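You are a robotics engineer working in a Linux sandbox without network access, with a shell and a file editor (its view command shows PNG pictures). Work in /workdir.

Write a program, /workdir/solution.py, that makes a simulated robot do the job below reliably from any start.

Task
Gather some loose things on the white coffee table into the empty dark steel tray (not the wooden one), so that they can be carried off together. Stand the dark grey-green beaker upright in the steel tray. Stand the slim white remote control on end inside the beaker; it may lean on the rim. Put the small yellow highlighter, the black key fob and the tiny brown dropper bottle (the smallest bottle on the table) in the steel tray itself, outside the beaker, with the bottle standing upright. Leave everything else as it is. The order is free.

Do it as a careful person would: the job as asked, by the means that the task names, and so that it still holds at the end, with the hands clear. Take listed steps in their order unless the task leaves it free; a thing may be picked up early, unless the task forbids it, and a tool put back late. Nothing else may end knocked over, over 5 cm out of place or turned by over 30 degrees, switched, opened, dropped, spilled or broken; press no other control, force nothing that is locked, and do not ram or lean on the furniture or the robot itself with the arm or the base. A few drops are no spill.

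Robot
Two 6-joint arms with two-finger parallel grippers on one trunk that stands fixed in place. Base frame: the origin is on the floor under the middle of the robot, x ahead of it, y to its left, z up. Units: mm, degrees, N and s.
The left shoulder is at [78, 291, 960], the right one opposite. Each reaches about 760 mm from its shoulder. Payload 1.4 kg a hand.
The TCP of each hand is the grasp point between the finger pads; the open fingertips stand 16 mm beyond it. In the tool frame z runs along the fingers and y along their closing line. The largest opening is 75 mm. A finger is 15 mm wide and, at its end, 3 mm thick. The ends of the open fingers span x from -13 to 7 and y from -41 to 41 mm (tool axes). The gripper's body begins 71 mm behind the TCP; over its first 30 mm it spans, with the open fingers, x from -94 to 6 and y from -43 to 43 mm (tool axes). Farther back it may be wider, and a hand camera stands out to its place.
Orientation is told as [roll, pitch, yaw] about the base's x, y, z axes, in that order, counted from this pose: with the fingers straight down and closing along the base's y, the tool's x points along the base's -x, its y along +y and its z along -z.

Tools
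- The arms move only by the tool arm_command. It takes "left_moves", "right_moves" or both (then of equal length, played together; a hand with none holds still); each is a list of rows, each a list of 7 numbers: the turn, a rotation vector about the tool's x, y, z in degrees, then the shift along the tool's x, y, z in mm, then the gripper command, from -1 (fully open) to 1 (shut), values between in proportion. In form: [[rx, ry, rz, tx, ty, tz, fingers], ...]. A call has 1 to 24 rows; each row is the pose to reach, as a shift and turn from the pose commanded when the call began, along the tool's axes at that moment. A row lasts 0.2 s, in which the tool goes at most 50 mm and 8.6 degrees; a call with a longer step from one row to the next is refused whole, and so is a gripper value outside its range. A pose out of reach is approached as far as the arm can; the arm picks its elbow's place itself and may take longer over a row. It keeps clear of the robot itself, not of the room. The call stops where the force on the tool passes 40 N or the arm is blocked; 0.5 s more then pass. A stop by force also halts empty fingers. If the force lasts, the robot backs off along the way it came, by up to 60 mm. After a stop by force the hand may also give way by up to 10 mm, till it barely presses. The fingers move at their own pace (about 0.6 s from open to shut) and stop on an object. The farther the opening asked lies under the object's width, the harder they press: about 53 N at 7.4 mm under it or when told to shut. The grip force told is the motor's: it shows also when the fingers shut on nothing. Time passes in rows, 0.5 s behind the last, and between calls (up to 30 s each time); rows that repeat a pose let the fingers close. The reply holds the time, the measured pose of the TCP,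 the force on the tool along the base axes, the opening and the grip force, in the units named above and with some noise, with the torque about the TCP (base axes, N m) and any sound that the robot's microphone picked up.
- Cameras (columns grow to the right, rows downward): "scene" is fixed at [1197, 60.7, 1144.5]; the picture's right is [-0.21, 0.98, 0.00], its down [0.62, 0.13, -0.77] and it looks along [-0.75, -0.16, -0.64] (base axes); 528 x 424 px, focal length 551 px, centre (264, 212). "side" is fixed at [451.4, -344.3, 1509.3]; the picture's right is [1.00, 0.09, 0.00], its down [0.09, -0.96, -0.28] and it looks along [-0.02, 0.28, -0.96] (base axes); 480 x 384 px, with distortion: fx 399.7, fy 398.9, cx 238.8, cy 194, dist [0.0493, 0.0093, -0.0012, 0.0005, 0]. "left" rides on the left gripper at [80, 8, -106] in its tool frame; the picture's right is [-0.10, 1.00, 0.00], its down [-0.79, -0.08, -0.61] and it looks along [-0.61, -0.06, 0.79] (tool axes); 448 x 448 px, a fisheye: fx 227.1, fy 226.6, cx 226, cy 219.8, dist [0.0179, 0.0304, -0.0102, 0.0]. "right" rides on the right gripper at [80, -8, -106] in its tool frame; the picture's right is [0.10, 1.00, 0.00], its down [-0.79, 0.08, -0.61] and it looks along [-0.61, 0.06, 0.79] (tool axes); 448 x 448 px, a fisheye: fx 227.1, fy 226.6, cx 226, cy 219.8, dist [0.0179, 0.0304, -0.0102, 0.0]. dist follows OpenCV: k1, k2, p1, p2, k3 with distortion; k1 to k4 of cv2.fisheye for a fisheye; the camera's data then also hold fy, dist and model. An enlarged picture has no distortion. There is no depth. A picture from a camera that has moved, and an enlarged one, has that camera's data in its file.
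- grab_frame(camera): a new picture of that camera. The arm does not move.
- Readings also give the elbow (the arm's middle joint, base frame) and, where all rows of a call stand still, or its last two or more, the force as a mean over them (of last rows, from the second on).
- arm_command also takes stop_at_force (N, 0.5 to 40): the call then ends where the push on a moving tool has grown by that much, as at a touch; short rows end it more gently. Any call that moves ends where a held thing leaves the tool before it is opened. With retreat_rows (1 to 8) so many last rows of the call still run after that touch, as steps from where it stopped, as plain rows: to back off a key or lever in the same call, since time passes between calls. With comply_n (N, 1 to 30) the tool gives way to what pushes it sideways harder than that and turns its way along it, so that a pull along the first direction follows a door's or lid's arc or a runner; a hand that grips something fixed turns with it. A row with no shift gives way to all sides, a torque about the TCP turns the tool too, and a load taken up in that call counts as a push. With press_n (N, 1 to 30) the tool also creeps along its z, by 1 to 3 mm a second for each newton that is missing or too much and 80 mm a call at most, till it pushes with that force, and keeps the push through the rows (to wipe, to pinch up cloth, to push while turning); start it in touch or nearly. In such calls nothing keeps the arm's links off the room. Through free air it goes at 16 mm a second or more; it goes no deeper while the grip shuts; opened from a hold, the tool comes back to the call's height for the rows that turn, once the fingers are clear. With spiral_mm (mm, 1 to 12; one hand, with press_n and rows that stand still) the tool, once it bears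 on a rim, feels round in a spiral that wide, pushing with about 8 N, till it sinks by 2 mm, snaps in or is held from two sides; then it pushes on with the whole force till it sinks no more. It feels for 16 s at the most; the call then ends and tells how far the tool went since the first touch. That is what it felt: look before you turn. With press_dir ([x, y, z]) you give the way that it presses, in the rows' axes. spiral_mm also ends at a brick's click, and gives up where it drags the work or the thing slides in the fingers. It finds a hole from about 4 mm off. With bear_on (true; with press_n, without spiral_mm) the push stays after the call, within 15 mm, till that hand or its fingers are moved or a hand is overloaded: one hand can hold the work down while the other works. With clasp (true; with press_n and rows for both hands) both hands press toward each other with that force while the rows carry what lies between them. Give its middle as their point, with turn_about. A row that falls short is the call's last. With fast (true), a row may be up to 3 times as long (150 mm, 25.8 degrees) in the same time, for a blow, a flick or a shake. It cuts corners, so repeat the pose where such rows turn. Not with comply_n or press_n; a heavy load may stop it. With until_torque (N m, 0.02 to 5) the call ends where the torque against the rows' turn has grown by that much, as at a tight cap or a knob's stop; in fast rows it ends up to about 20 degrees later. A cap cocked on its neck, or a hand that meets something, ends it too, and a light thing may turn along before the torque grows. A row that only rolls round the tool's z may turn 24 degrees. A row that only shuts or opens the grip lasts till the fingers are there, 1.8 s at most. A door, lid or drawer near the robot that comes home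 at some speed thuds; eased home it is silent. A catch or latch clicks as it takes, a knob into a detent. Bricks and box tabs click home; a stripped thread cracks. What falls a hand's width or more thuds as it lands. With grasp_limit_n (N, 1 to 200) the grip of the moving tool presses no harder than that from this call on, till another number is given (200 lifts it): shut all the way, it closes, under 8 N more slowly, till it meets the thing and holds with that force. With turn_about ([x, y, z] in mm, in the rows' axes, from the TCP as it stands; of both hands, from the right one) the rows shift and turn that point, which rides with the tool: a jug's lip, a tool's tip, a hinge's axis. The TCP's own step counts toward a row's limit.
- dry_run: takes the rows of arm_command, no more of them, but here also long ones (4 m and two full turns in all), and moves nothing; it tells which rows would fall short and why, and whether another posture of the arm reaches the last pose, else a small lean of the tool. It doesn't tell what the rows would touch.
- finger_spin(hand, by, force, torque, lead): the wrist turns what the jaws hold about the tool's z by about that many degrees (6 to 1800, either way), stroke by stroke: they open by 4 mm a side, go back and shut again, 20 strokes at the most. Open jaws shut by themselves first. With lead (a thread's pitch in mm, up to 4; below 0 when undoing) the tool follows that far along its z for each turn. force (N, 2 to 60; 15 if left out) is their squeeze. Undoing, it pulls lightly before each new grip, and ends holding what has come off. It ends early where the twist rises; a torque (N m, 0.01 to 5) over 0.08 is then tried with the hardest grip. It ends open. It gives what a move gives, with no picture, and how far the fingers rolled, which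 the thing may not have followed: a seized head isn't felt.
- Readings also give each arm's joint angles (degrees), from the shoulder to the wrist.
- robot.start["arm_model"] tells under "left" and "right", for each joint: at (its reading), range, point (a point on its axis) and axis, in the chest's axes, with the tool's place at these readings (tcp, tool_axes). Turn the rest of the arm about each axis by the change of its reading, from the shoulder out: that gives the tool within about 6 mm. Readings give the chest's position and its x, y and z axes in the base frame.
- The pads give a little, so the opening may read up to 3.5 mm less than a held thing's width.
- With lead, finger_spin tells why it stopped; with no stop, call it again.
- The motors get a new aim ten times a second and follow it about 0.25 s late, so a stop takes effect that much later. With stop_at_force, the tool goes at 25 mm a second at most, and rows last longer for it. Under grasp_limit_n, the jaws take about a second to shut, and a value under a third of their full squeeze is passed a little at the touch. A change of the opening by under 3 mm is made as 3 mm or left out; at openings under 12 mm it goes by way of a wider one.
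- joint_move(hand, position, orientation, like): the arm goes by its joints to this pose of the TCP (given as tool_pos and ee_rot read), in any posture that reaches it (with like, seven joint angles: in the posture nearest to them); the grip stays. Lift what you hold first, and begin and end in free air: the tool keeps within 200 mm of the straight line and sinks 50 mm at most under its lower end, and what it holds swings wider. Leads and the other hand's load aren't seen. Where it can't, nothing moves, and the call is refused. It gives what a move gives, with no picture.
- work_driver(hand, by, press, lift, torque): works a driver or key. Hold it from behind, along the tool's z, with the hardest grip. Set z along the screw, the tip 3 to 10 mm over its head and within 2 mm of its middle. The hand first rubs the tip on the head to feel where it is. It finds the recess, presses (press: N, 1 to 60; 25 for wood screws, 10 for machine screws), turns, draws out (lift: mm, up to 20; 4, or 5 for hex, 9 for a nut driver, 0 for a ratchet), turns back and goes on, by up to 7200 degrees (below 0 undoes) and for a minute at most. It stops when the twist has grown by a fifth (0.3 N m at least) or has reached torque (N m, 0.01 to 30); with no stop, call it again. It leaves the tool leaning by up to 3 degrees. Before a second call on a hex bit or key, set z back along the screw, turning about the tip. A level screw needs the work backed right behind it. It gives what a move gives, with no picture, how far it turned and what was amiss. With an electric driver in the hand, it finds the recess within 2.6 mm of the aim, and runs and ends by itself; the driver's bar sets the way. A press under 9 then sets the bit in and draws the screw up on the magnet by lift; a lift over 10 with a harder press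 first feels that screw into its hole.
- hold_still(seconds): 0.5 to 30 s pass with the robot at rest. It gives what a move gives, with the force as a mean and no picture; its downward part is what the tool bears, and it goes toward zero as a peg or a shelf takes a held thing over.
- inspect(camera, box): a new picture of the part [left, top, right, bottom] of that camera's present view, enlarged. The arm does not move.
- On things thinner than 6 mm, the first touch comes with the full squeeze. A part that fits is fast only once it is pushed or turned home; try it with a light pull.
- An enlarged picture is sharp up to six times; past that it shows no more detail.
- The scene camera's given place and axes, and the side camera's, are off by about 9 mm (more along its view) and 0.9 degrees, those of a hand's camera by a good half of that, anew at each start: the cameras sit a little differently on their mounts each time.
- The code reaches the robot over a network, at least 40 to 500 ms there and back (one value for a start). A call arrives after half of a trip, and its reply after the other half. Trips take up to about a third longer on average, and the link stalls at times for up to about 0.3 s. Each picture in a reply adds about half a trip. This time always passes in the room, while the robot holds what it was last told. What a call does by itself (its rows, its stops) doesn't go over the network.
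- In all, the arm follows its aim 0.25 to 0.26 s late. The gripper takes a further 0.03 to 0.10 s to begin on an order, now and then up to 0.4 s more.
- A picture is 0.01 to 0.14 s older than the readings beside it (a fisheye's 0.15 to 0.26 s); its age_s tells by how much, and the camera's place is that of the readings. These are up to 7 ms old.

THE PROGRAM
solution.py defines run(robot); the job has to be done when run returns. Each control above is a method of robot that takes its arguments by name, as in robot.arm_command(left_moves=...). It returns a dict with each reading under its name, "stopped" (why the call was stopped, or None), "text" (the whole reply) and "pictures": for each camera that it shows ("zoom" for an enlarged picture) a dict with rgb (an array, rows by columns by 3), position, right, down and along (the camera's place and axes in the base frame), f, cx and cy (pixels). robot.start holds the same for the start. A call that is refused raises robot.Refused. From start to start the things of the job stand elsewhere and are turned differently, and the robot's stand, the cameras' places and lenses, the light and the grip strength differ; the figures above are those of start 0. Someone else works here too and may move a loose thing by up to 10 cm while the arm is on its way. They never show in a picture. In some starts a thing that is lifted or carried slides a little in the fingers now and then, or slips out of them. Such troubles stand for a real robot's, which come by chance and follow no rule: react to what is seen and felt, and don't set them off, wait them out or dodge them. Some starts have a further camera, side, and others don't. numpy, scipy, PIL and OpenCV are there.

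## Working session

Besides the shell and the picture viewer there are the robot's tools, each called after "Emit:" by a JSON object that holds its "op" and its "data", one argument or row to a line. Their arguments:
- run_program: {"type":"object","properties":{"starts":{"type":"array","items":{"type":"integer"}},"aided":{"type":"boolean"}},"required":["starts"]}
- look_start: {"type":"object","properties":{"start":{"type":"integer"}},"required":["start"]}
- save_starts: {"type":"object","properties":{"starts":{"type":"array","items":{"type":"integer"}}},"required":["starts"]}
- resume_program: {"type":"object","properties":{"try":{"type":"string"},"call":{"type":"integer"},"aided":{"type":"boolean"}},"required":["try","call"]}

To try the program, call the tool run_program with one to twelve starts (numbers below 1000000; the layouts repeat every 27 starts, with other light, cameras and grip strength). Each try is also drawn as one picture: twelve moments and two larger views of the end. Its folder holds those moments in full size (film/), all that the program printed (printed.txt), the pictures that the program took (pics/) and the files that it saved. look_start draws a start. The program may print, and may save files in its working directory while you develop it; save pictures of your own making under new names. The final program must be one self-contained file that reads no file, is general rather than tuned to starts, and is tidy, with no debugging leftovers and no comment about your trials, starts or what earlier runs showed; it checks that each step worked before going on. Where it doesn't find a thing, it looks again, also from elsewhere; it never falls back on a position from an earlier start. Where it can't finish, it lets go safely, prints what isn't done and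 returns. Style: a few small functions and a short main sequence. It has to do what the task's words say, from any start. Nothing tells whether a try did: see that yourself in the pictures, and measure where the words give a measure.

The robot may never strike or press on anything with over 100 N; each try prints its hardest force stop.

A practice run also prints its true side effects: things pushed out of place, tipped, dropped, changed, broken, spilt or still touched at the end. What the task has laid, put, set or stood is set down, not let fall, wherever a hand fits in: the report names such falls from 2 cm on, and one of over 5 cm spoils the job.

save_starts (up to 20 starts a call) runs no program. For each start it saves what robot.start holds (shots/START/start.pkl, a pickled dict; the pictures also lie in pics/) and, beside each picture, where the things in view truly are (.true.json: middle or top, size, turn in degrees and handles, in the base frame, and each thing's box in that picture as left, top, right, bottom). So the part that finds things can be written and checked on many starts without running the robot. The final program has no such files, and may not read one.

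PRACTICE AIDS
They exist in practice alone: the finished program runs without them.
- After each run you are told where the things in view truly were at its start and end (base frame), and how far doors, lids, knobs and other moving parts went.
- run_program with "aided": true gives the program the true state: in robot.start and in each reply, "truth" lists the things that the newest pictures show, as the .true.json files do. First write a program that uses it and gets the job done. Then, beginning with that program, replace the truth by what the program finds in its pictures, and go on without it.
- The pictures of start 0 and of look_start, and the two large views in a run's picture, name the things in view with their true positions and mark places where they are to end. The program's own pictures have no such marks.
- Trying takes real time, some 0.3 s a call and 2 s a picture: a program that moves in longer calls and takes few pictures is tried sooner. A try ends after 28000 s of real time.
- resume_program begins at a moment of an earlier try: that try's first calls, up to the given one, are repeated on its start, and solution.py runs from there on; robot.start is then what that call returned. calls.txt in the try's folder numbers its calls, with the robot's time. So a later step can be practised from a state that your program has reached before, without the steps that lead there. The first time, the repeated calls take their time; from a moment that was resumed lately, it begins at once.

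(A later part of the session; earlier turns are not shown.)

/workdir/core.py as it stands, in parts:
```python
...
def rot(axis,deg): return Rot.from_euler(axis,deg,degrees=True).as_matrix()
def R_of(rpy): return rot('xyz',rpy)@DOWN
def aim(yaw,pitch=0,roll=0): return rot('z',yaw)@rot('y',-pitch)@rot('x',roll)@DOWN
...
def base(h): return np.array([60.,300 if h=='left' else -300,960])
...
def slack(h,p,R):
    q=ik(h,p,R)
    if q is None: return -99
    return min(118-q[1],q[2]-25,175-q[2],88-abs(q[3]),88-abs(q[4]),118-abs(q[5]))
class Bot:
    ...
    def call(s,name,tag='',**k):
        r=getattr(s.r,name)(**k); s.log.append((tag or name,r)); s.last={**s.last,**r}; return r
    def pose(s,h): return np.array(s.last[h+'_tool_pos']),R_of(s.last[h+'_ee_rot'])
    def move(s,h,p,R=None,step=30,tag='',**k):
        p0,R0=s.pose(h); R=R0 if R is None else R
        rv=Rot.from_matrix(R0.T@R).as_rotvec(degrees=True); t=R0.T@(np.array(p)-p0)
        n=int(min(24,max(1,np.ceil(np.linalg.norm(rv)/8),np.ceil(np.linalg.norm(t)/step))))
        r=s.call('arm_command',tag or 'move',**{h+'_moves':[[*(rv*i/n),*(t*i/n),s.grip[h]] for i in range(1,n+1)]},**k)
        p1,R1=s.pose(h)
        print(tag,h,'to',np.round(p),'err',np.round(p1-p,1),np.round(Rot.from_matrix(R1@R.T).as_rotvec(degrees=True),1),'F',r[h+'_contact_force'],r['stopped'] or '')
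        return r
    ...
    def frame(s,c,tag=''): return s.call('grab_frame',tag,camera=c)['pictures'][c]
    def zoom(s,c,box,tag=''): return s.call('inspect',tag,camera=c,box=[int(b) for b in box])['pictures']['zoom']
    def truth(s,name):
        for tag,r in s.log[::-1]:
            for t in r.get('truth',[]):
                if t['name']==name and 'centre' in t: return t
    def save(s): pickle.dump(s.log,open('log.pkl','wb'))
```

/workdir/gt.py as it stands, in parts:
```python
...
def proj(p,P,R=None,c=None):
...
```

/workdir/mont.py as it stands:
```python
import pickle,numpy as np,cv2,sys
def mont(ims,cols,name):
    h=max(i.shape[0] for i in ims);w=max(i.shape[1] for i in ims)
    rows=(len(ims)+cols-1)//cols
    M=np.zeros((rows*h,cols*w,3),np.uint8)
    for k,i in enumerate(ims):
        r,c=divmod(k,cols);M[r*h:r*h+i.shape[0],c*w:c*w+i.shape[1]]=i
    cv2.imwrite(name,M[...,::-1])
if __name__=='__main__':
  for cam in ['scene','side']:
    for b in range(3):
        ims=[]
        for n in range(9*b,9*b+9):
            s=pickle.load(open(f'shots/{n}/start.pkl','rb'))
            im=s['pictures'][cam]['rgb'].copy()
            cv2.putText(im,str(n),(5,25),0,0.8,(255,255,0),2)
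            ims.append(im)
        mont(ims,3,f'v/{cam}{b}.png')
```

Emit:
{"op": "run_program", "data": {
  "starts": [0],
  "aided": true
}}

```text
start 0: the program ran to its end; ended at 57 s after 48 calls; force stops 0; side effects: none; picture: runs/005_start0/film.png
truly, at the start (base frame, mm): dark green beaker middle [598.0, -347.0, 479.0], turned -148.0 degrees; steel tray top [590.0, -90.0, 427.0], turned -90.0 degrees; remote control middle [457.0, -352.0, 433.0], turned -118.0 degrees; tea cup top [598.0, -347.0, 430.0], turned -148.0 degrees; small highlighter middle [440.0, 208.0, 431.0], turned -33.0 degrees; key fob middle [632.0, 144.0, 432.0], turned 42.0 degrees; dropper bottle middle [430.0, 140.0, 459.0], turned -90.0 degrees; tall red tea tin lid middle [517.0, 335.0, 667.0], turned -92.0 degrees; lid middle [430.0, 140.0, 488.0], turned -90.0 degrees; tall red tea tin middle [517.0, 335.0, 569.0], turned -92.0 degrees; orange tea tin lid middle [514.0, 429.0, 630.0], turned -92.0 degrees; round red tea caddy lid middle [686.0, 324.0, 634.0], turned -90.0 degrees; orange tea tin middle [514.0, 429.0, 548.0], turned -92.0 degrees; slim red tea caddy lid middle [639.0, 411.0, 614.0], turned -90.0 degrees; round red tea caddy middle [686.0, 324.0, 548.0], turned -90.0 degrees; steel tray middle [590.0, -90.0, 449.0], turned -90.0 degrees
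truly, at the end (base frame, mm): dark green beaker middle [598.0, -347.0, 479.0], turned -148.0 degrees; steel tray top [590.0, -90.0, 427.0], turned -90.0 degrees; remote control middle [457.0, -352.0, 433.0], turned -118.0 degrees; tea cup top [598.0, -347.0, 430.0], turned -148.0 degrees; small highlighter middle [440.0, 208.0, 431.0], turned -33.0 degrees; key fob middle [632.0, 144.0, 432.0], turned 42.0 degrees; dropper bottle middle [430.0, 140.0, 459.0], turned -90.0 degrees; lid middle [430.0, 140.0, 488.0], turned -90.0 degrees; tall red tea tin middle [517.0, 335.0, 569.0], turned -92.0 degrees; round red tea caddy middle [686.0, 324.0, 548.0], turned -90.0 degrees; steel tray middle [590.0, -90.0, 449.0], turned -90.0 degrees; slim red tea caddy middle [639.0, 411.0, 537.0], turned -90.0 degrees; orange tea tin middle [514.0, 429.0, 548.0], turned -92.0 degrees; round red tea caddy lid middle [686.0, 324.0, 634.0], turned -90.0 degrees; tall red tea tin lid middle [517.0, 335.0, 667.0], turned -92.0 degrees; slim red tea caddy lid middle [639.0, 411.0, 614.0], turned -90.0 degrees
```

```bash
cd /workdir; cat runs/005_start0/out.txt | cut -c1-330; python3 - <<'E'
import cv2,numpy as np,pickle
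from mont import mont
from gt import proj
from core import *
L=pickle.load(open('runs/005_start0/log.pkl','rb'))
ims=[]
for tag,r in L[1:]:
    if 'right_tool_pos' in r: last=r
    for c,p in r.get('pictures',{}).items():
        im=cv2.resize((255*(p['rgb']/255)**0.5).astype(np.uint8),None,fx=1.25,fy=1.25)
        P=np.array(last['right_tool_pos']);R=R_of(last['right_ee_rot'])
        ax=0 if '85' in tag else 1
        for z in range(-240,21,20):
            for v in range(-120,121,20):
                q=np.zeros(3);q[2]=z;q[ax]=v
                u=proj(p,P+R@q)*1.25; cv2.circle(im,tuple(int(a) for a in u),3 if v==0 and z==0 else 1,(255,0,0) if v%100 and z%100 else (255,255,0),-1)
        ims.append(im)
mont(ims,3,'v/g.png')
E
```

```text
 left to [400. 150. 760.] err [ 0.  -2.1  2.7] [ 0.  -0.9  0. ] F [-7.4, 1.9, 1.5] 1.0 
 right to [ 400. -400.  720.] err [-3.5 -0.2 -3.5] [ 0.1  0.6 -0. ] F [-4.2, -0.7, -0.3] 3.2 
 right to [ 520. -280.  620.] err [ 2.7 -2.3  4.4] [-0.2 -0.  -0.2] F [-1.6, -1.3, 2.9] 5.8 
 right to [ 520. -280.  620.] err [ 2.4 -0.6  4.3] [-0.1  0.  -0.1] F [-1.4, -0.5, 1.6] 7.9 
 right to [ 520. -280.  620.] err [4.9 0.7 5.3] [-0.6 -0.6  0.3] F [-0.5, -0.9, 1.9] 11.4 
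 right to [ 500. -280.  620.] err [-4.4 -0.7 -3.5] [ 0.3  0.7 -0.4] F [-4.0, -0.8, 1.9] 14.2 
plain right to [ 480. -280.  580.] err [ 4.7 -0.4  5.8] [ 0.4 -0.4 -0.4] F [-0.6, -1.6, 2.6] 15.2 
   still right to [ 480. -280.  580.] err [ 4.6 -0.3  5.8] [ 0.4 -0.4 -0.4] F [0.0, -1.0, 1.4] 16.9 
plain right to [ 480. -280.  620.] err [-0.3 -0.4 -2.4] [ 0.3  0.3 -0.3] F [4.8, -0.1, -4.6] 18.0 
   still right to [ 480. -280.  620.] err [-0.4 -0.4 -2.6] [ 0.3  0.3 -0.3] F [2.7, -0.5, -3.7] 19.8 
plain right to [ 520. -280.  620.] err [2.9 0.2 6.2] [ 0.3 -0.6 -0.2] F [-5.3, 0.1, 3.4] 20.8 
   still right to [ 520. -280.  620.] err [3.1 0.2 6.3] [ 0.3 -0.7 -0.2] F [-3.5, 0.1, 2.8] 22.6 
plain right to [ 480. -280.  620.] err [-5.9 -0.9 -7.5] [ 0.2  1.3 -0.1] F [4.0, -0.8, -4.3] 23.6 
   still right to [ 480. -280.  620.] err [-4.9 -0.9 -5.6] [ 0.2  1.1 -0.1] F [3.1, -0.2, -3.7] 25.3 
plain right to [ 480. -250.  620.] err [-6.3 -1.2 -5.3] [0.1 1.  0.2] F [-2.0, -0.2, -0.4] 26.1 
   still right to [ 480. -250.  620.] err [-6.1 -0.7 -5. ] [0.1 1.  0.3] F [-1.2, -1.2, -1.5] 27.9 
plain right to [ 480. -280.  620.] err [-3.9  0.9 -5.3] [-0.3  1.  -0.1] F [-0.4, 1.2, -1.1] 28.7 
   still right to [ 480. -280.  620.] err [-3.7  0.5 -5.2] [-0.4  1.  -0.2] F [0.6, 1.3, -1.8] 30.5 
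 right to [ 500. -280.  600.] err [6.  0.9 7.1] [-0.3 -1.  -0.1] F [-5.4, 1.3, 4.1] 31.3 
 right to [ 494. -281.  593.] err [5.3 1.4 5.2] [-0.3 -0.5 -0.1] F [3.3, 1.2, -0.9] 32.2 
   goal err [-0.7  0.5 -1.9]
 right to [ 495. -281.  595.] err [4.3 1.1 3.1] [-0.3 -0.5 -0.1] F [-1.3, 1.2, 1.7] 33.0 
   goal err [-1.  -0.3 -2.1]
 right to [ 496. -281.  597.] err [2.6 0.9 1.3] [-0.3 -0.3 -0.1] F [0.1, 1.0, 1.1] 33.8 
   goal err [-1.7 -0.2 -1.8]
 right to [ 497. -281.  599.] err [-0.5  0.6 -0.7] [-0.4  0.1 -0.1] F [-0.2, 1.3, 0.7] 34.6 
   goal err [-3.1 -0.3 -2. ]
 left to [520. 170. 600.] err [ 1.7 -2.2  4.2] [ 0.1 -0.3  0.3] F [0.0, -0.7, 0.6] 36.6 
 left to [520. 170. 470.] err [ 5.6 -1.4  5.6] [ 0.  -1.   0.3] F [-7.4, 2.7, 7.2] 38.2 
touch3 left to [520. 170. 425.] err [ 3.7 -1.2 47.4] [ 0.1 -0.8  0.3] F [1.7, 0.1, -2.2] 39.1 stopped in row 2 (left hand): the force on the tool changed by as much as was asked; the commanded pose now lies on the row's line, as far along as the tool got
[523.7 168.8 472.4]
  held [523.7 168.8 472.4] [2.0, -0.8, -2.7]
 left to [520. 170. 470.] err [-0.6  0.5  0.5] [ 0.2 -0.2  0.3] F [5.0, -1.3, -2.9] 40.9 
touch6 left to [520. 170. 425.] err [ 2.9 -1.4 46.3] [ 0.1 -0.7  0.2] F [1.5, 0.2, -1.4] 41.9 stopped in row 2 (left hand): the force on the tool changed by as much as was asked; the commanded pose now lies on the row's line, as far along as the tool got
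[522.9 168.6 471.3]
  held [523.  169.2 471.4] [0.4, -0.3, -0.8]
 left to [520. 170. 470.] err [ 1.2 -0.4  0.9] [ 0.  -0.2  0. ] F [4.0, -1.1, -2.6] 43.8 
touch10 left to [520. 170. 425.] err [-6.5  1.7 40.5] [0.3 0.8 0. ] F [2.7, -1.7, -3.9] 44.8 stopped in row 2 (left hand): the force on the tool changed by as much as was asked; the commanded pose now lies on the row's line, as far along as the tool got
[513.5 171.7 465.5]
  held [510.7 172.4 463.9] [4.7, -1.0, -5.4]
 left to [520. 170. 470.] err [-4.4  0.6 -1.5] [-0.1  0.7 -0.3] F [4.5, -2.0, -6.1] 46.7 
step left to [520. 170. 455.] err [17.7 -4.9 17.9] [-1.  -2.1 -0.3] F [-5.8, 1.1, 6.4] 47.5 
step left to [520. 170. 450.] err [ 9.2 -3.1 10.9] [-0.6 -1.  -0.3] F [-8.1, 2.2, 6.9] 48.3 
step left to [520. 170. 446.] err [12.9 -4.4 13.3] [-0.7 -1.4 -0.3] F [-7.2, 1.2, 7.0] 49.1 
step left to [520. 170. 443.] err [12.  -3.9 12.9] [-0.7 -1.4 -0.3] F [-5.0, 1.4, 5.6] 49.9 
step left to [520. 170. 440.] err [12.6 -4.2 13. ] [-0.7 -1.4 -0.3] F [-7.3, 1.9, 5.8] 50.7 
step left to [520. 170. 437.] err [12.4 -4.3 12.9] [-0.6 -1.3 -0.3] F [-7.3, 2.0, 6.2] 51.5 
step left to [520. 170. 434.] err [12.6 -3.8 12.9] [-0.6 -1.3 -0.3] F [-7.4, 1.7, 7.5] 52.3 
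step left to [520. 170. 431.] err [13.4 -4.  13.2] [-0.7 -1.4 -0.3] F [-8.7, 2.1, 7.5] 53.1 
 left to [520. 170. 470.] err [ 9.3 -3.1  5.6] [-0.5 -0.6 -0.3] F [8.3, -3.4, -6.8] 54.0 
 left to [520. 170. 455.] err [15.3 -4.5 13.3] [-0.7 -1.7 -0.3] F [-7.7, 2.3, 7.0] 54.8 
press left to [520. 170. 455.] err [29.2 -8.2 -0.8] [-1.1 -3.  -0.2] F [-12.7, 2.9, 14.0] 57.2 
time_s: 57.2
left_tool_pos: [549.2, 161.8, 454.2]
left_ee_rot: [-0.3, -23.2, -15.1]
left_contact_force: [-12.7, 2.9, 14.0]
left_mean force: [-9.77, 2.58, 9.82]
left_ft_torque: [0.01, 0.02, 0.02]
left_opening: 0.0
left_grip_force: 38.1
left_joint angles: [15.7, 113.1, 0.0, 31.4, 12.4, 89.9, 0.5]
left_elbow: [313.1, 228.9, 857.0]
right_tool_pos: [497.0, -279.4, 598.0]
right_ee_rot: [-0.4, -19.9, 0.1]
right_contact_force: [0.9, 0.1, 0.3]
right_mean force: [0.04, 0.02, -0.01]
right_ft_torque: [0.06, 0.01, 0.0]
right_opening: 0.0
right_grip_force: 40.4
right_joint angles: [2.9, 69.0, 0.0, 93.6, -2.5, 91.4, 2.7]
right_elbow: [325.9, -285.7, 1055.0]
left joints allow a turn about the tool's z of: [120.0, -120.0]
chest position: [0.1, -0.1, 960.0]
chest axes: [[1.0, 0.0, 0.0], [0.0, 1.0, 0.0], [0.0, 0.0, 1.0]]
```

View /workdir/v/g.png

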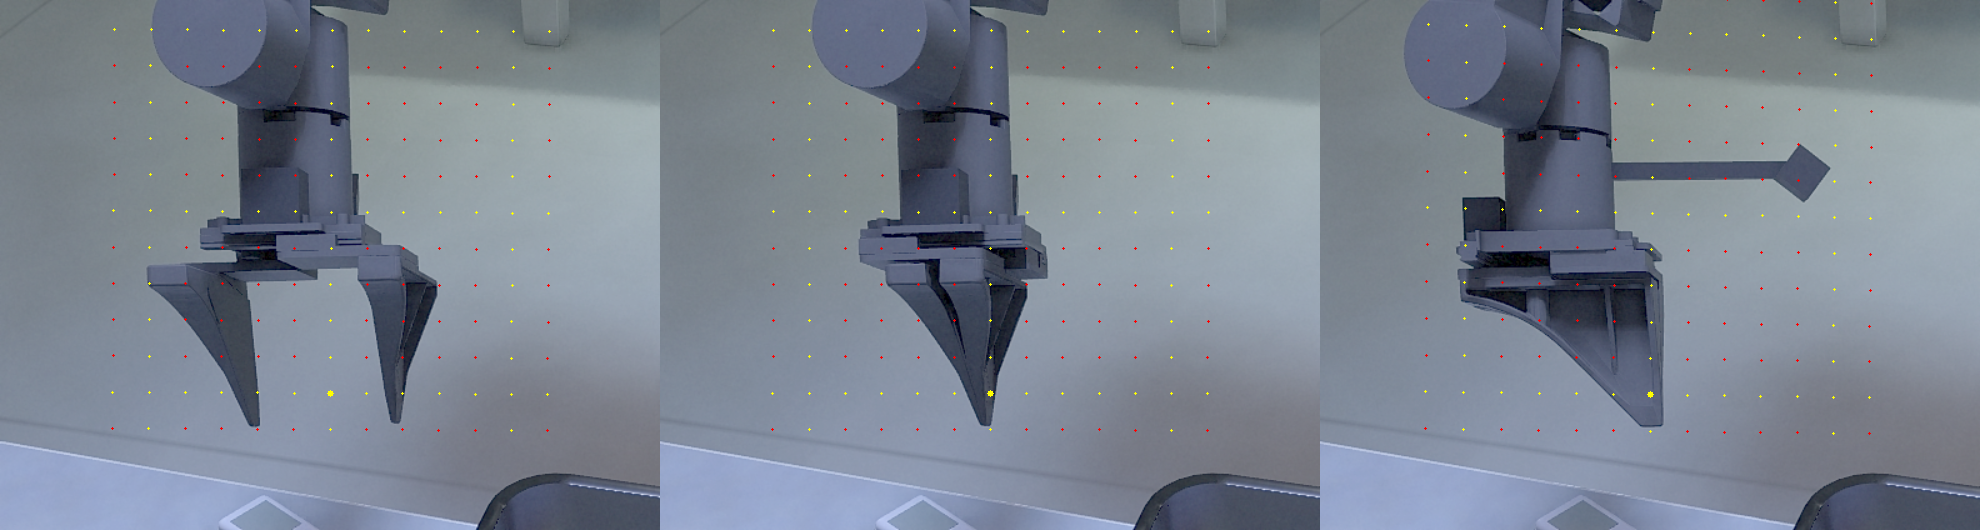

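```bash
cd /workdir
python3 - <<'E'
import cv2,numpy as np,pickle
from mont import mont
from gt import proj
from core import *
L=pickle.load(open('runs/003_start0/log.pkl','rb'))
Z=[r['pictures']['zoom'] for t,r in L if t=='z']
s=pickle.load(open('shots/0/start.pkl','rb'))
def rect(p,c,yaw,z,w,h,k):
    X,Y=np.meshgrid((np.arange(w*k)+.5)/k-w/2,h/2-(np.arange(h*k)+.5)/k)
    P=np.stack([X,Y,0*X],-1)@rot('z',yaw).T+[c[0],c[1],z]
    u=proj(p,P).astype(np.float32)
    im=cv2.remap(p['rgb'],u[...,0],u[...,1],cv2.INTER_CUBIC)
    return im
def grid(im,k,st=10):
    im=(255*(im/255)**.6).astype(np.uint8); im[::st*k,::st*k]=(255,0,0); im[1::st*k,::st*k]=(255,0,0);im[::st*k,1::st*k]=(255,0,0);im[1::st*k,1::st*k]=(255,0,0); return im
ims=[rect(Z[4],(457,-352),-118,442,180,100,4),rect(Z[3],(632,144),42,440,120,80,5),rect(Z[3],(440,208),-33,437,120,80,5),rect(Z[4],(598,-347),0,533,140,100,4)]
for i,im in enumerate(ims): cv2.imwrite(f'v/rect{i}.png',im[...,::-1])
mont([grid(i,k) for i,k in zip(ims,(4,5,5,4))],2,'v/g.png')
E
```

```text
(no output)
```

View /workdir/v/g.png

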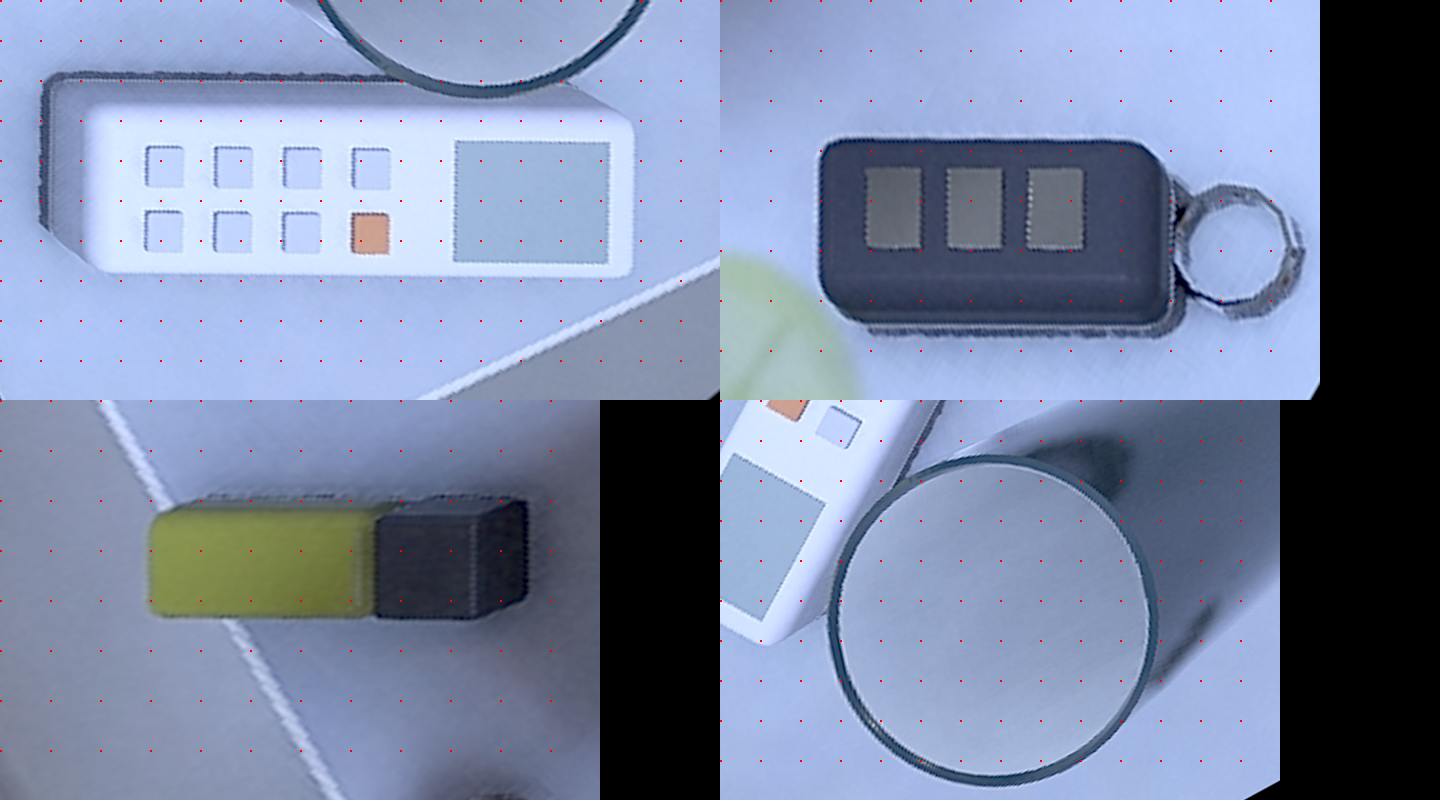

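```bash
cd /workdir; cat > solution.py <<'E'
import sys; sys.path.insert(0,'/workdir')
from core import *
from gt import proj
def run(robot):
    sys.stdout=open('out.txt','w')
    b=Bot(robot)
    for h,y in (('right',-250),('left',150)):
        p,R=b.pose(h); b.move(h,[p[0],p[1],770],aim(0)); b.move(h,[430,y,770],aim(0,8)); b.call('hold_still',seconds=.5); b.frame(h,'look_'+h)
        b.zoom(h,[136,110,316,290],'tips_'+h)
    for h,name in (('left','dropper bottle'),('left','small highlighter'),('left','key fob'),('right','remote control'),('right','dark green beaker')):
        t=b.truth(name); c=np.array(t['centre']); top=t['foot_top_z'][1]
        p=np.array([c[0],c[1],top+55]); d=c-base(h); yaw=np.degrees(np.arctan2(d[1],d[0]))
        r=np.hypot(*d[:2]); p[:2]-=d[:2]/r*max(0,r-560)
        for pitch in range(0,45,5):
            if slack(h,p,aim(yaw,pitch))>3: break
        else: continue
        q=b.pose(h)[0]; b.move(h,[q[0],q[1],max(q[2],620)]); b.move(h,[p[0],p[1],max(p[2],620)],aim(yaw,pitch))
        b.move(h,p,aim(yaw,pitch)); b.call('hold_still',seconds=.5)
        b.zoom(h,[121,50,331,260],f'z {name}')
        q=b.pose(h)[0]; b.move(h,[min(q[0],480),q[1],650])
    b.save(); sys.stdout.flush()
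E
```

```text
(no output)
```

Emit:
{"op": "run_program", "data": {
  "starts": [2,5,9,11,13,17],
  "aided": true
}}

```text
start 2: the program ran to its end; ended at 46 s after 40 calls; force stops 0; side effects: none; picture: runs/006_start2/film.png
truly, at the start (base frame, mm): dark green beaker middle [533.0, -295.0, 479.0], turned -57.0 degrees; steel tray top [540.0, 10.0, 427.0], turned -90.0 degrees; remote control middle [382.0, -277.0, 433.0], turned -121.0 degrees; tea cup top [533.0, -295.0, 430.0], turned -57.0 degrees; small highlighter middle [470.0, 229.0, 431.0], turned 76.0 degrees; key fob middle [648.0, 282.0, 432.0], turned 61.0 degrees; dropper bottle middle [380.0, 240.0, 459.0], turned -90.0 degrees; lid middle [380.0, 240.0, 488.0], turned -90.0 degrees; tall red tea tin lid middle [467.0, 435.0, 667.0], turned -92.0 degrees; tall red tea tin middle [467.0, 435.0, 569.0], turned -92.0 degrees; round red tea caddy lid middle [636.0, 424.0, 634.0], turned -90.0 degrees; orange tea tin lid middle [464.0, 529.0, 630.0], turned -92.0 degrees; round red tea caddy middle [636.0, 424.0, 548.0], turned -90.0 degrees; slim red tea caddy lid middle [589.0, 512.0, 614.0], turned -90.0 degrees; steel tray middle [540.0, 10.0, 449.0], turned -90.0 degrees; orange tea tin middle [464.0, 529.0, 548.0], turned -92.0 degrees
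truly, at the end (base frame, mm): dark green beaker middle [533.0, -295.0, 479.0], turned -57.0 degrees; steel tray top [540.0, 10.0, 427.0], turned -90.0 degrees; remote control middle [382.0, -277.0, 433.0], turned -121.0 degrees; tea cup top [533.0, -295.0, 430.0], turned -57.0 degrees; small highlighter middle [470.0, 229.0, 431.0], turned 76.0 degrees; key fob middle [648.0, 282.0, 432.0], turned 61.0 degrees; dropper bottle middle [380.0, 240.0, 459.0], turned -90.0 degrees; tall red tea tin lid middle [467.0, 435.0, 667.0], turned -92.0 degrees; tall red tea tin middle [467.0, 435.0, 569.0], turned -92.0 degrees; lid middle [380.0, 240.0, 488.0], turned -90.0 degrees; round red tea caddy lid middle [636.0, 424.0, 634.0], turned -90.0 degrees; round red tea caddy middle [636.0, 424.0, 548.0], turned -90.0 degrees; orange tea tin lid middle [464.0, 529.0, 630.0], turned -92.0 degrees; slim red tea caddy lid middle [589.0, 512.0, 614.0], turned -90.0 degrees; orange tea tin middle [464.0, 529.0, 548.0], turned -92.0 degrees; slim red tea caddy middle [589.0, 512.0, 537.0], turned -90.0 degrees

start 5: the program ran to its end; ended at 52 s after 40 calls; force stops 0; side effects: none; picture: runs/006_start5/film.png
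truly, at the start (base frame, mm): dark green beaker middle [582.0, -278.0, 479.0], turned 111.0 degrees; steel tray top [490.0, 10.0, 427.0], turned -90.0 degrees; remote control middle [331.0, -319.0, 433.0], turned 57.0 degrees; tea cup top [582.0, -278.0, 430.0], turned 111.0 degrees; small highlighter middle [536.0, 188.0, 431.0], turned 140.0 degrees; key fob middle [582.0, 291.0, 432.0], turned -136.0 degrees; dropper bottle middle [330.0, 240.0, 459.0], turned -90.0 degrees; lid middle [330.0, 240.0, 488.0], turned -90.0 degrees; tall red tea tin lid middle [417.0, 435.0, 667.0], turned -92.0 degrees; tall red tea tin middle [417.0, 435.0, 569.0], turned -92.0 degrees; steel tray middle [490.0, 10.0, 449.0], turned -90.0 degrees; round red tea caddy lid middle [586.0, 424.0, 634.0], turned -90.0 degrees; orange tea tin lid middle [414.0, 529.0, 630.0], turned -92.0 degrees; round red tea caddy middle [586.0, 424.0, 548.0], turned -90.0 degrees; slim red tea caddy lid middle [539.0, 512.0, 614.0], turned -90.0 degrees; orange tea tin middle [414.0, 529.0, 548.0], turned -92.0 degrees
truly, at the end (base frame, mm): dark green beaker middle [582.0, -278.0, 479.0], turned 111.0 degrees; steel tray top [490.0, 10.0, 427.0], turned -90.0 degrees; remote control middle [331.0, -319.0, 433.0], turned 57.0 degrees; tea cup top [582.0, -278.0, 430.0], turned 111.0 degrees; small highlighter middle [536.0, 188.0, 431.0], turned 140.0 degrees; key fob middle [582.0, 291.0, 432.0], turned -136.0 degrees; dropper bottle middle [330.0, 240.0, 459.0], turned -90.0 degrees; tall red tea tin lid middle [417.0, 435.0, 667.0], turned -92.0 degrees; round red tea caddy lid middle [586.0, 424.0, 634.0], turned -90.0 degrees; tall red tea tin middle [417.0, 435.0, 569.0], turned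 -92.0 degrees; round red tea caddy middle [586.0, 424.0, 548.0], turned -90.0 degrees; lid middle [330.0, 240.0, 488.0], turned -90.0 degrees; slim red tea caddy lid middle [539.0, 512.0, 614.0], turned -90.0 degrees; orange tea tin lid middle [414.0, 529.0, 630.0], turned -92.0 degrees; slim red tea caddy middle [539.0, 512.0, 537.0], turned -90.0 degrees; orange tea tin middle [414.0, 529.0, 548.0], turned -92.0 degrees

start 9: the program ran to its end; ended at 45 s after 40 calls; force stops 0; side effects: none; picture: runs/006_start9/film.png
truly, at the start (base frame, mm): dark green beaker middle [507.0, -287.0, 479.0], turned 89.0 degrees; steel tray top [490.0, -90.0, 427.0], turned -90.0 degrees; remote control middle [378.0, -354.0, 433.0], turned 65.0 degrees; tea cup top [507.0, -287.0, 430.0], turned 89.0 degrees; small highlighter middle [445.0, 104.0, 431.0], turned 33.0 degrees; key fob middle [648.0, 141.0, 432.0], turned 11.0 degrees; dropper bottle middle [330.0, 140.0, 459.0], turned -90.0 degrees; lid middle [330.0, 140.0, 488.0], turned -90.0 degrees; tall red tea tin lid middle [417.0, 335.0, 667.0], turned -92.0 degrees; tall red tea tin middle [417.0, 335.0, 569.0], turned -92.0 degrees; round red tea caddy lid middle [586.0, 324.0, 634.0], turned -90.0 degrees; steel tray middle [490.0, -90.0, 449.0], turned -90.0 degrees; round red tea caddy middle [586.0, 324.0, 548.0], turned -90.0 degrees; orange tea tin lid middle [414.0, 429.0, 630.0], turned -92.0 degrees; slim red tea caddy lid middle [539.0, 412.0, 614.0], turned -90.0 degrees; orange tea tin middle [414.0, 429.0, 548.0], turned -92.0 degrees
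truly, at the end (base frame, mm): dark green beaker middle [507.0, -287.0, 479.0], turned 89.0 degrees; steel tray top [490.0, -90.0, 427.0], turned -90.0 degrees; remote control middle [378.0, -354.0, 433.0], turned 65.0 degrees; tea cup top [507.0, -287.0, 430.0], turned 89.0 degrees; small highlighter middle [445.0, 104.0, 431.0], turned 33.0 degrees; key fob middle [648.0, 141.0, 432.0], turned 11.0 degrees; dropper bottle middle [330.0, 140.0, 459.0], turned -90.0 degrees; tall red tea tin lid middle [417.0, 335.0, 667.0], turned -92.0 degrees; round red tea caddy lid middle [586.0, 324.0, 634.0], turned -90.0 degrees; tall red tea tin middle [417.0, 335.0, 569.0], turned -92.0 degrees; lid middle [330.0, 140.0, 488.0], turned -90.0 degrees; round red tea caddy middle [586.0, 324.0, 548.0], turned -90.0 degrees; slim red tea caddy lid middle [539.0, 412.0, 614.0], turned -90.0 degrees; orange tea tin lid middle [414.0, 429.0, 630.0], turned -92.0 degrees; slim red tea caddy middle [539.0, 412.0, 537.0], turned -90.0 degrees; steel tray middle [490.0, -90.0, 449.0], turned -90.0 degrees

start 11: the program ran to its end; ended at 60 s after 40 calls; force stops 0; side effects: none; picture: runs/006_start11/film.png
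truly, at the start (base frame, mm): dark green beaker middle [667.0, -262.0, 479.0], turned -143.0 degrees; steel tray top [540.0, 10.0, 427.0], turned -90.0 degrees; remote control middle [422.0, -292.0, 433.0], turned -172.0 degrees; tea cup top [667.0, -262.0, 430.0], turned -143.0 degrees; small highlighter middle [439.0, 172.0, 431.0], turned 8.0 degrees; key fob middle [592.0, 233.0, 432.0], turned -149.0 degrees; dropper bottle middle [380.0, 240.0, 459.0], turned -90.0 degrees; lid middle [380.0, 240.0, 488.0], turned -90.0 degrees; tall red tea tin lid middle [467.0, 435.0, 667.0], turned -92.0 degrees; tall red tea tin middle [467.0, 435.0, 569.0], turned -92.0 degrees; round red tea caddy lid middle [636.0, 424.0, 634.0], turned -90.0 degrees; orange tea tin lid middle [464.0, 529.0, 630.0], turned -92.0 degrees; steel tray middle [540.0, 10.0, 449.0], turned -90.0 degrees; round red tea caddy middle [636.0, 424.0, 548.0], turned -90.0 degrees; orange tea tin middle [464.0, 529.0, 548.0], turned -92.0 degrees; slim red tea caddy lid middle [589.0, 512.0, 614.0], turned -90.0 degrees
truly, at the end (base frame, mm): dark green beaker middle [667.0, -262.0, 479.0], turned -143.0 degrees; steel tray top [540.0, 10.0, 427.0], turned -90.0 degrees; remote control middle [428.0, -221.0, 433.0], turned -171.0 degrees; tea cup top [667.0, -262.0, 430.0], turned -143.0 degrees; small highlighter middle [439.0, 172.0, 431.0], turned 8.0 degrees; key fob middle [592.0, 233.0, 432.0], turned -149.0 degrees; dropper bottle middle [380.0, 240.0, 459.0], turned -90.0 degrees; lid middle [380.0, 240.0, 488.0], turned -90.0 degrees; tall red tea tin lid middle [467.0, 435.0, 667.0], turned -92.0 degrees; tall red tea tin middle [467.0, 435.0, 569.0], turned -92.0 degrees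; round red tea caddy lid middle [636.0, 424.0, 634.0], turned -90.0 degrees; round red tea caddy middle [636.0, 424.0, 548.0], turned -90.0 degrees; orange tea tin lid middle [464.0, 529.0, 630.0], turned -92.0 degrees; slim red tea caddy lid middle [589.0, 512.0, 614.0], turned -90.0 degrees; orange tea tin middle [464.0, 529.0, 548.0], turned -92.0 degrees; steel tray middle [540.0, 10.0, 449.0], turned -90.0 degrees

start 13: the program ran to its end; ended at 51 s after 40 calls; force stops 0; side effects: none; picture: runs/006_start13/film.png
truly, at the start (base frame, mm): dark green beaker middle [660.0, -266.0, 479.0], turned -57.0 degrees; steel tray top [540.0, -40.0, 427.0], turned -90.0 degrees; remote control middle [421.0, -314.0, 433.0], turned 56.0 degrees; tea cup top [660.0, -266.0, 430.0], turned -57.0 degrees; small highlighter middle [623.0, 184.0, 431.0], turned -64.0 degrees; key fob middle [475.0, 242.0, 432.0], turned 14.0 degrees; dropper bottle middle [380.0, 190.0, 459.0], turned -90.0 degrees; tall red tea tin lid middle [467.0, 385.0, 667.0], turned -92.0 degrees; lid middle [380.0, 190.0, 488.0], turned -90.0 degrees; tall red tea tin middle [467.0, 385.0, 569.0], turned -92.0 degrees; round red tea caddy lid middle [636.0, 374.0, 634.0], turned -90.0 degrees; orange tea tin lid middle [464.0, 479.0, 630.0], turned -92.0 degrees; round red tea caddy middle [636.0, 374.0, 548.0], turned -90.0 degrees; slim red tea caddy lid middle [589.0, 462.0, 614.0], turned -90.0 degrees; steel tray middle [540.0, -40.0, 449.0], turned -90.0 degrees; orange tea tin middle [464.0, 479.0, 548.0], turned -92.0 degrees
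truly, at the end (base frame, mm): dark green beaker middle [660.0, -266.0, 479.0], turned -57.0 degrees; steel tray top [540.0, -40.0, 427.0], turned -90.0 degrees; remote control middle [421.0, -314.0, 433.0], turned 56.0 degrees; tea cup top [660.0, -266.0, 430.0], turned -57.0 degrees; small highlighter middle [623.0, 184.0, 431.0], turned -64.0 degrees; key fob middle [475.0, 242.0, 432.0], turned 14.0 degrees; dropper bottle middle [380.0, 190.0, 459.0], turned -90.0 degrees; tall red tea tin lid middle [467.0, 385.0, 667.0], turned -92.0 degrees; tall red tea tin middle [467.0, 385.0, 569.0], turned -92.0 degrees; lid middle [380.0, 190.0, 488.0], turned -90.0 degrees; round red tea caddy lid middle [636.0, 374.0, 634.0], turned -90.0 degrees; round red tea caddy middle [636.0, 374.0, 548.0], turned -90.0 degrees; orange tea tin lid middle [464.0, 479.0, 630.0], turned -92.0 degrees; slim red tea caddy lid middle [589.0, 462.0, 614.0], turned -90.0 degrees; orange tea tin middle [464.0, 479.0, 548.0], turned -92.0 degrees; slim red tea caddy middle [589.0, 462.0, 537.0], turned -90.0 degrees

start 17: the program ran to its end; ended at 53 s after 40 calls; force stops 0; side effects: none; picture: runs/006_start17/film.png
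truly, at the start (base frame, mm): dark green beaker middle [658.0, -367.0, 479.0], turned 168.0 degrees; steel tray top [590.0, -90.0, 427.0], turned -90.0 degrees; remote control middle [499.0, -353.0, 433.0], turned -87.0 degrees; tea cup top [658.0, -367.0, 430.0], turned 168.0 degrees; small highlighter middle [473.0, 206.0, 431.0], turned 52.0 degrees; key fob middle [617.0, 119.0, 432.0], turned 157.0 degrees; dropper bottle middle [430.0, 140.0, 459.0], turned -90.0 degrees; tall red tea tin lid middle [517.0, 335.0, 667.0], turned -92.0 degrees; lid middle [430.0, 140.0, 488.0], turned -90.0 degrees; tall red tea tin middle [517.0, 335.0, 569.0], turned -92.0 degrees; orange tea tin lid middle [514.0, 429.0, 630.0], turned -92.0 degrees; round red tea caddy lid middle [686.0, 324.0, 634.0], turned -90.0 degrees; orange tea tin middle [514.0, 429.0, 548.0], turned -92.0 degrees; slim red tea caddy lid middle [639.0, 412.0, 614.0], turned -90.0 degrees; round red tea caddy middle [686.0, 324.0, 548.0], turned -90.0 degrees; steel tray middle [590.0, -90.0, 449.0], turned -90.0 degrees
truly, at the end (base frame, mm): dark green beaker middle [658.0, -367.0, 479.0], turned 168.0 degrees; steel tray top [590.0, -90.0, 427.0], turned -90.0 degrees; remote control middle [499.0, -353.0, 433.0], turned -87.0 degrees; tea cup top [658.0, -367.0, 430.0], turned 168.0 degrees; small highlighter middle [473.0, 206.0, 431.0], turned 52.0 degrees; key fob middle [617.0, 119.0, 432.0], turned 157.0 degrees; dropper bottle middle [430.0, 140.0, 459.0], turned -90.0 degrees; lid middle [430.0, 140.0, 488.0], turned -90.0 degrees; tall red tea tin lid middle [517.0, 335.0, 667.0], turned -92.0 degrees; tall red tea tin middle [517.0, 335.0, 569.0], turned -92.0 degrees; round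 red tea caddy lid middle [686.0, 324.0, 634.0], turned -90.0 degrees; orange tea tin lid middle [514.0, 429.0, 630.0], turned -92.0 degrees; round red tea caddy middle [686.0, 324.0, 548.0], turned -90.0 degrees; orange tea tin middle [514.0, 429.0, 548.0], turned -92.0 degrees; steel tray middle [590.0, -90.0, 449.0], turned -90.0 degrees; slim red tea caddy lid middle [639.0, 412.0, 614.0], turned -90.0 degrees
```

```bash
cd /workdir
cat > vis.py <<'E'
import cv2, numpy as np
from scipy.optimize import least_squares
from scipy.spatial.transform import Rotation
TABLE=425.
def turn(angles): return Rotation.from_euler('xyz',angles,degrees=True).as_matrix()
def frame(pose):
    T=np.eye(4); T[:3,:3]=turn(pose[3:]); T[:3,3]=pose[:3]; return T
def apply(T,P): return np.asarray(P,float)@T[:3,:3].T+T[:3,3]
def outline(length,width,z,x=0,y=0,corner=0):
    n=1 if not corner else 3 if corner<8 else 9
    a=np.radians((np.arange(4)[:,None]*90+np.linspace(0,90,n)).ravel())
    sx,sy=np.repeat([1,-1,-1,1],n),np.repeat([1,1,-1,-1],n)
    return np.c_[x+sx*(length/2-corner)+corner*np.cos(a),y+sy*(width/2-corner)+corner*np.sin(a),np.full(4*n,z)]
def disc(d,z): return outline(d,d,z,corner=d/2)
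def part(low,top,side,*faces): return (np.r_[low,top],side,faces)
# frames at centre
KEY=(.8,.8,.85)
MODEL={
 'remote':[part(outline(134,41,-7,corner=4),outline(134,41,5,corner=4),(1,.95,.95),
    (outline(132,39,8,corner=4),(1.35,1.25,1.1)),(outline(38.5,30,8.5,40.5),(.85,.9,.8)),
    *[(outline(9.5,10.5,8.5,x,y),(1.1,.55,.28) if (x,y)==(0,-8.3) else (1.05,1,.95)) for x in (0,-17,-34.2,-51.5) for y in (-8.3,8.3)])],
 'fob':[part(outline(69,33,-6,corner=6),outline(69,33,4,corner=6),(.17,.16,.19),
    *[(outline(11,16,7.5,x),(.42,.4,.36)) for x in (-16.2,0,16.2)])],
 'highlighter':[part(outline(46,22,-5,-11,corner=3),outline(46,22,5,-11,corner=3),(.7,.7,.14)),
    part(outline(22,20.5,-5,23),outline(22,20.5,5.5,23),(.2,.19,.2))],
 'bottle':[part(disc(28,-35),disc(28,14),(.5,.27,.17)),part(disc(24,20),disc(24,35.5),(.9,.85,.8),(disc(23,35.5),(1.3,1.2,1.1)))],
 'beaker':[part(disc(62,-54),disc(81.4,54),(.62,.65,.62),(disc(81.4,54),(.18,.24,.25)),(disc(76.8,54),(.62,.65,.62)))],
}
HALF={'remote':8.5,'fob':7.5,'highlighter':6,'bottle':35.5,'beaker':54}
def picture(p):
    T=np.eye(4); T[:3]=np.c_[p['right'],p['down'],p['along'],p['position']]
    return dict(p,T=T)
def project(pic,P):
    q=(np.asarray(P,float)-pic['T'][:3,3])@pic['T'][:3,:3]
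    r=np.hypot(q[...,0],q[...,1])+1e-9
    if pic.get('model')=='fisheye':
        t=np.arctan2(r,q[...,2]); s=t*np.polyval([*pic['dist'][::-1],1],t*t)/r
    else: s=1/np.maximum(q[...,2],1e-3)
    return q[...,:2]*s[...,None]*[pic['f'],pic.get('fy',pic['f'])]+[pic['cx']-.5,pic['cy']-.5]
def rays(pic,uv):
    d=(np.asarray(uv,float)+.5-[pic['cx'],pic['cy']])/pic['f']
    return np.concatenate([d,np.ones_like(d[...,:1])],-1)@pic['T'][:3,:3].T
def on_level(pic,uv,z):
    d=rays(pic,uv); c=pic['T'][:3,3]
    return c+d*((z-c[2])/d[...,2:])
def top_view(pic,low,high,z,step):
    c=pic['T'][:3,3]; T=np.diag([1.,-1,-1,1]); T[:3,3]=c
    w,h=((np.array(high)-low)/step).astype(int)
    view=dict(T=T,f=(c[2]-z)/step,cx=(c[0]-low[0])/step,cy=(high[1]-c[1])/step)
    uv=project(pic,on_level(view,np.dstack(np.meshgrid(np.arange(w),np.arange(h))),z)).astype(np.float32)
    view['rgb']=cv2.remap(pic['rgb'],uv,None,cv2.INTER_LINEAR,borderMode=cv2.BORDER_REPLICATE)
    view['seen']=cv2.remap(pic.get('seen',np.ones(pic['rgb'].shape[:2],np.uint8)),uv,None,cv2.INTER_NEAREST)
    return view
def crop(pic,points,margin):
    uv=project(pic,points); lo=np.floor(uv.min(0)-margin).astype(int); w,h=np.ceil(uv.max(0)+margin-lo).astype(int)
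    M=np.float32([[1,0,-lo[0]],[0,1,-lo[1]]])
    return dict(pic,cx=pic['cx']-lo[0],cy=pic['cy']-lo[1],rgb=cv2.warpAffine(pic['rgb'],M,(w,h),borderMode=cv2.BORDER_REPLICATE),
        seen=cv2.warpAffine(pic.get('seen',np.ones(pic['rgb'].shape[:2],np.uint8)),M,(w,h)))
def draw(pic,parts,T,ground=1.):
    h,w=pic['rgb'].shape[:2]; K=3
    img=np.full((h*K,w*K,4),(ground*150,)*3+(0,),np.uint8); eye=apply(np.linalg.inv(T),pic['T'][:3,3])
    for solid,colour,faces in sorted(parts,key=lambda p:-np.linalg.norm(p[0].mean(0)-eye)):
        for pts,c in [(solid,colour)]+[f for f in faces if eye[2]>f[0][0,2]]:
            uv=((project(pic,apply(T,pts))+.5)*K-.5)*16
            cv2.fillConvexPoly(img,cv2.convexHull(uv.clip(-1e6,1e6).astype(np.int32)),[150*v for v in c]+[255],shift=4)
    img=cv2.resize(img,(w,h),interpolation=cv2.INTER_AREA)
    return img[...,:3],img[...,3]
MIX=np.float32([[.33,.33,.33],[1,-1,0],[.4,.4,-.8]])
def detail(rgb,fine,coarse,lift=4):
    f=cv2.transform(np.log(cv2.GaussianBlur(rgb.astype(np.float32),(0,0),fine)+lift),MIX)
    return f-cv2.GaussianBlur(f,(0,0),coarse)
def grow(mask,n): return cv2.dilate((mask>0).astype(np.uint8),cv2.getStructuringElement(cv2.MORPH_ELLIPSE,(2*n+1,2*n+1)))
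def corners(parts,T): return apply(T,np.concatenate([p[0] for p in parts]))
def search(view,parts,pose,yaws,fine=1,coarse=3,ground=1.):
    obs=detail(view['rgb'],fine,coarse)*view['seen'][...,None]; power=(obs**2).sum(2); best=(-1,None)
    for yaw in yaws:
        p=np.r_[pose[:5],yaw]; win=crop(view,corners(parts,frame(p)),2*coarse)
        if (np.array(win['rgb'].shape)>obs.shape).any(): continue
        rgb,alpha=draw(win,parts,frame(p),ground); mask=grow(alpha,coarse).astype(np.float32)
        t=detail(rgb,fine,coarse)*mask[...,None]
        s=2*cv2.matchTemplate(obs,t,cv2.TM_CCORR)/(cv2.matchTemplate(power,mask,cv2.TM_CCORR)+(t**2).sum())
        _,score,_,at=cv2.minMaxLoc(s)
        if score>best[0]:
            p[:3]=on_level(view,project(win,p[:3])+at,p[2]); best=(score,p)
    return best
E
cat > t_vis.py <<'E'
from vis import *
import pickle,glob,time
from mont import mont
NAME={'remote':'remote control','fob':'key fob','highlighter':'small highlighter','bottle':'dropper bottle','beaker':'dark green beaker'}
def true_pose(T,k):
    t=[t for t in T if t['name']==NAME[k] and 'centre' in t][0]; p=np.r_[t['centre'][:2],TABLE+HALF[k],0,0,t['yaw']]
    if k=='fob': p[:2]-=12*np.array([np.cos(np.radians(p[5])),np.sin(np.radians(p[5]))])
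    return p
if __name__=='__main__':
  np.set_printoptions(precision=1,suppress=True,linewidth=200)
  ims=[]
  for f in sorted(glob.glob('runs/006_start*/log.pkl')):
    L=pickle.load(open(f,'rb'));T=L[0][1]['truth']
    for tag,r in L:
        if not tag.startswith('look'): continue
        h=tag[5:];pic=picture(r['pictures'][h]); lo,hi=((250,0),(760,420)) if h=='left' else ((230,-560),(760,-100))
        out=[]
        for k in (['bottle','highlighter','fob'] if h=='left' else ['remote','beaker']):
            t0=time.time();view=top_view(pic,lo,hi,TABLE+2*HALF[k],1.5); tp=true_pose(T,k)
            p0=np.r_[(np.array(lo)+hi)/2,tp[2],0,0,0]
            if k in('bottle','beaker'): p0[:2]=tp[:2]+30
            s,p=search(view,MODEL[k],p0,[0] if k in('bottle','beaker') else range(0,360,10),1.3,4)
            v2=dict(view,seen=view['seen']*(1-grow(draw(view,MODEL[k],frame(p))[1],3)))
            s2,p2=search(v2,MODEL[k],p0,[0] if k in('bottle','beaker') else range(0,360,10),1.3,4)
            out.append(f"{k[:6]} {s:.2f}/{s2:.2f} {p[:2]-tp[:2]} {(p[5]-tp[5]+180)%360-180:.0f}")
        print(f[9:16],h,' | '.join(out),round(time.time()-t0,1))
        ims.append((255*(view['rgb']/255)**.6).astype(np.uint8))
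  mont(ims,4,'v/g.png')
E
python3 t_vis.py
```

```text
start11 right remote 0.58/0.28 [13.3  4.8] -8 | beaker 0.43/0.17 [ 17.8 -11.7] 143 0.1
start11 left bottle 0.60/0.48 [  3.7 -12.7] 90 | highli 0.46/0.43 [ -2.4 -51.7] 172 | fob 0.89/0.55 [17.2 -4.8] 179 1.1
start13 right remote 0.77/0.29 [ 3.6 -6.8] 4 | beaker 0.63/0.24 [-6.6 -3.1] 57 0.1
start13 left bottle 0.54/0.48 [ 15.2 -12.7] 90 | highli 0.72/0.39 [ 14.3 -21.1] 4 | fob 0.84/0.44 [ 14.2 -16.9] -4 1.4
start17 right remote 0.55/0.24 [-4.  -1.5] 7 | beaker 0.27/0.31 [  2.1 199. ] -168 0.1
start17 left bottle 0.62/0.49 [-7.8 10.3] 90 | highli 0.70/0.44 [-12.1   7. ] -2 | fob 0.45/0.44 [ 54.  210.2] -127 1.3
start2/ right remote 0.58/0.24 [-0.2  8.2] 1 | beaker 0.63/0.22 [-11.7 -10. ] 57 0.1
start2/ left bottle 0.65/0.44 [3.7 2.1] 90 | highli 0.75/0.43 [ 0.  -3.8] -6 | fob 0.89/0.42 [  0.2 -11.1] -1 1.3
start5/ right remote 0.73/0.25 [-8.9 -6.4] 3 | beaker 0.70/0.27 [-13.6  -8.3] -111 0.1
start5/ left bottle 0.69/0.47 [-9.4 -9.4] 90 | highli 0.73/0.49 [-17.3  -5.4] 0 | fob 0.77/0.41 [-24.6  -6.9] -174 1.2
start9/ right remote 0.60/0.27 [16.   5.6] -5 | beaker 0.71/0.25 [12.6 -1.4] -89 0.1
start9/ left bottle 0.46/0.38 [ 2.1 -1.2] 90 | highli 0.77/0.35 [ 5.2 -0.5] -3 | fob 0.89/0.50 [7.7 1.1] -1 1.6
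```

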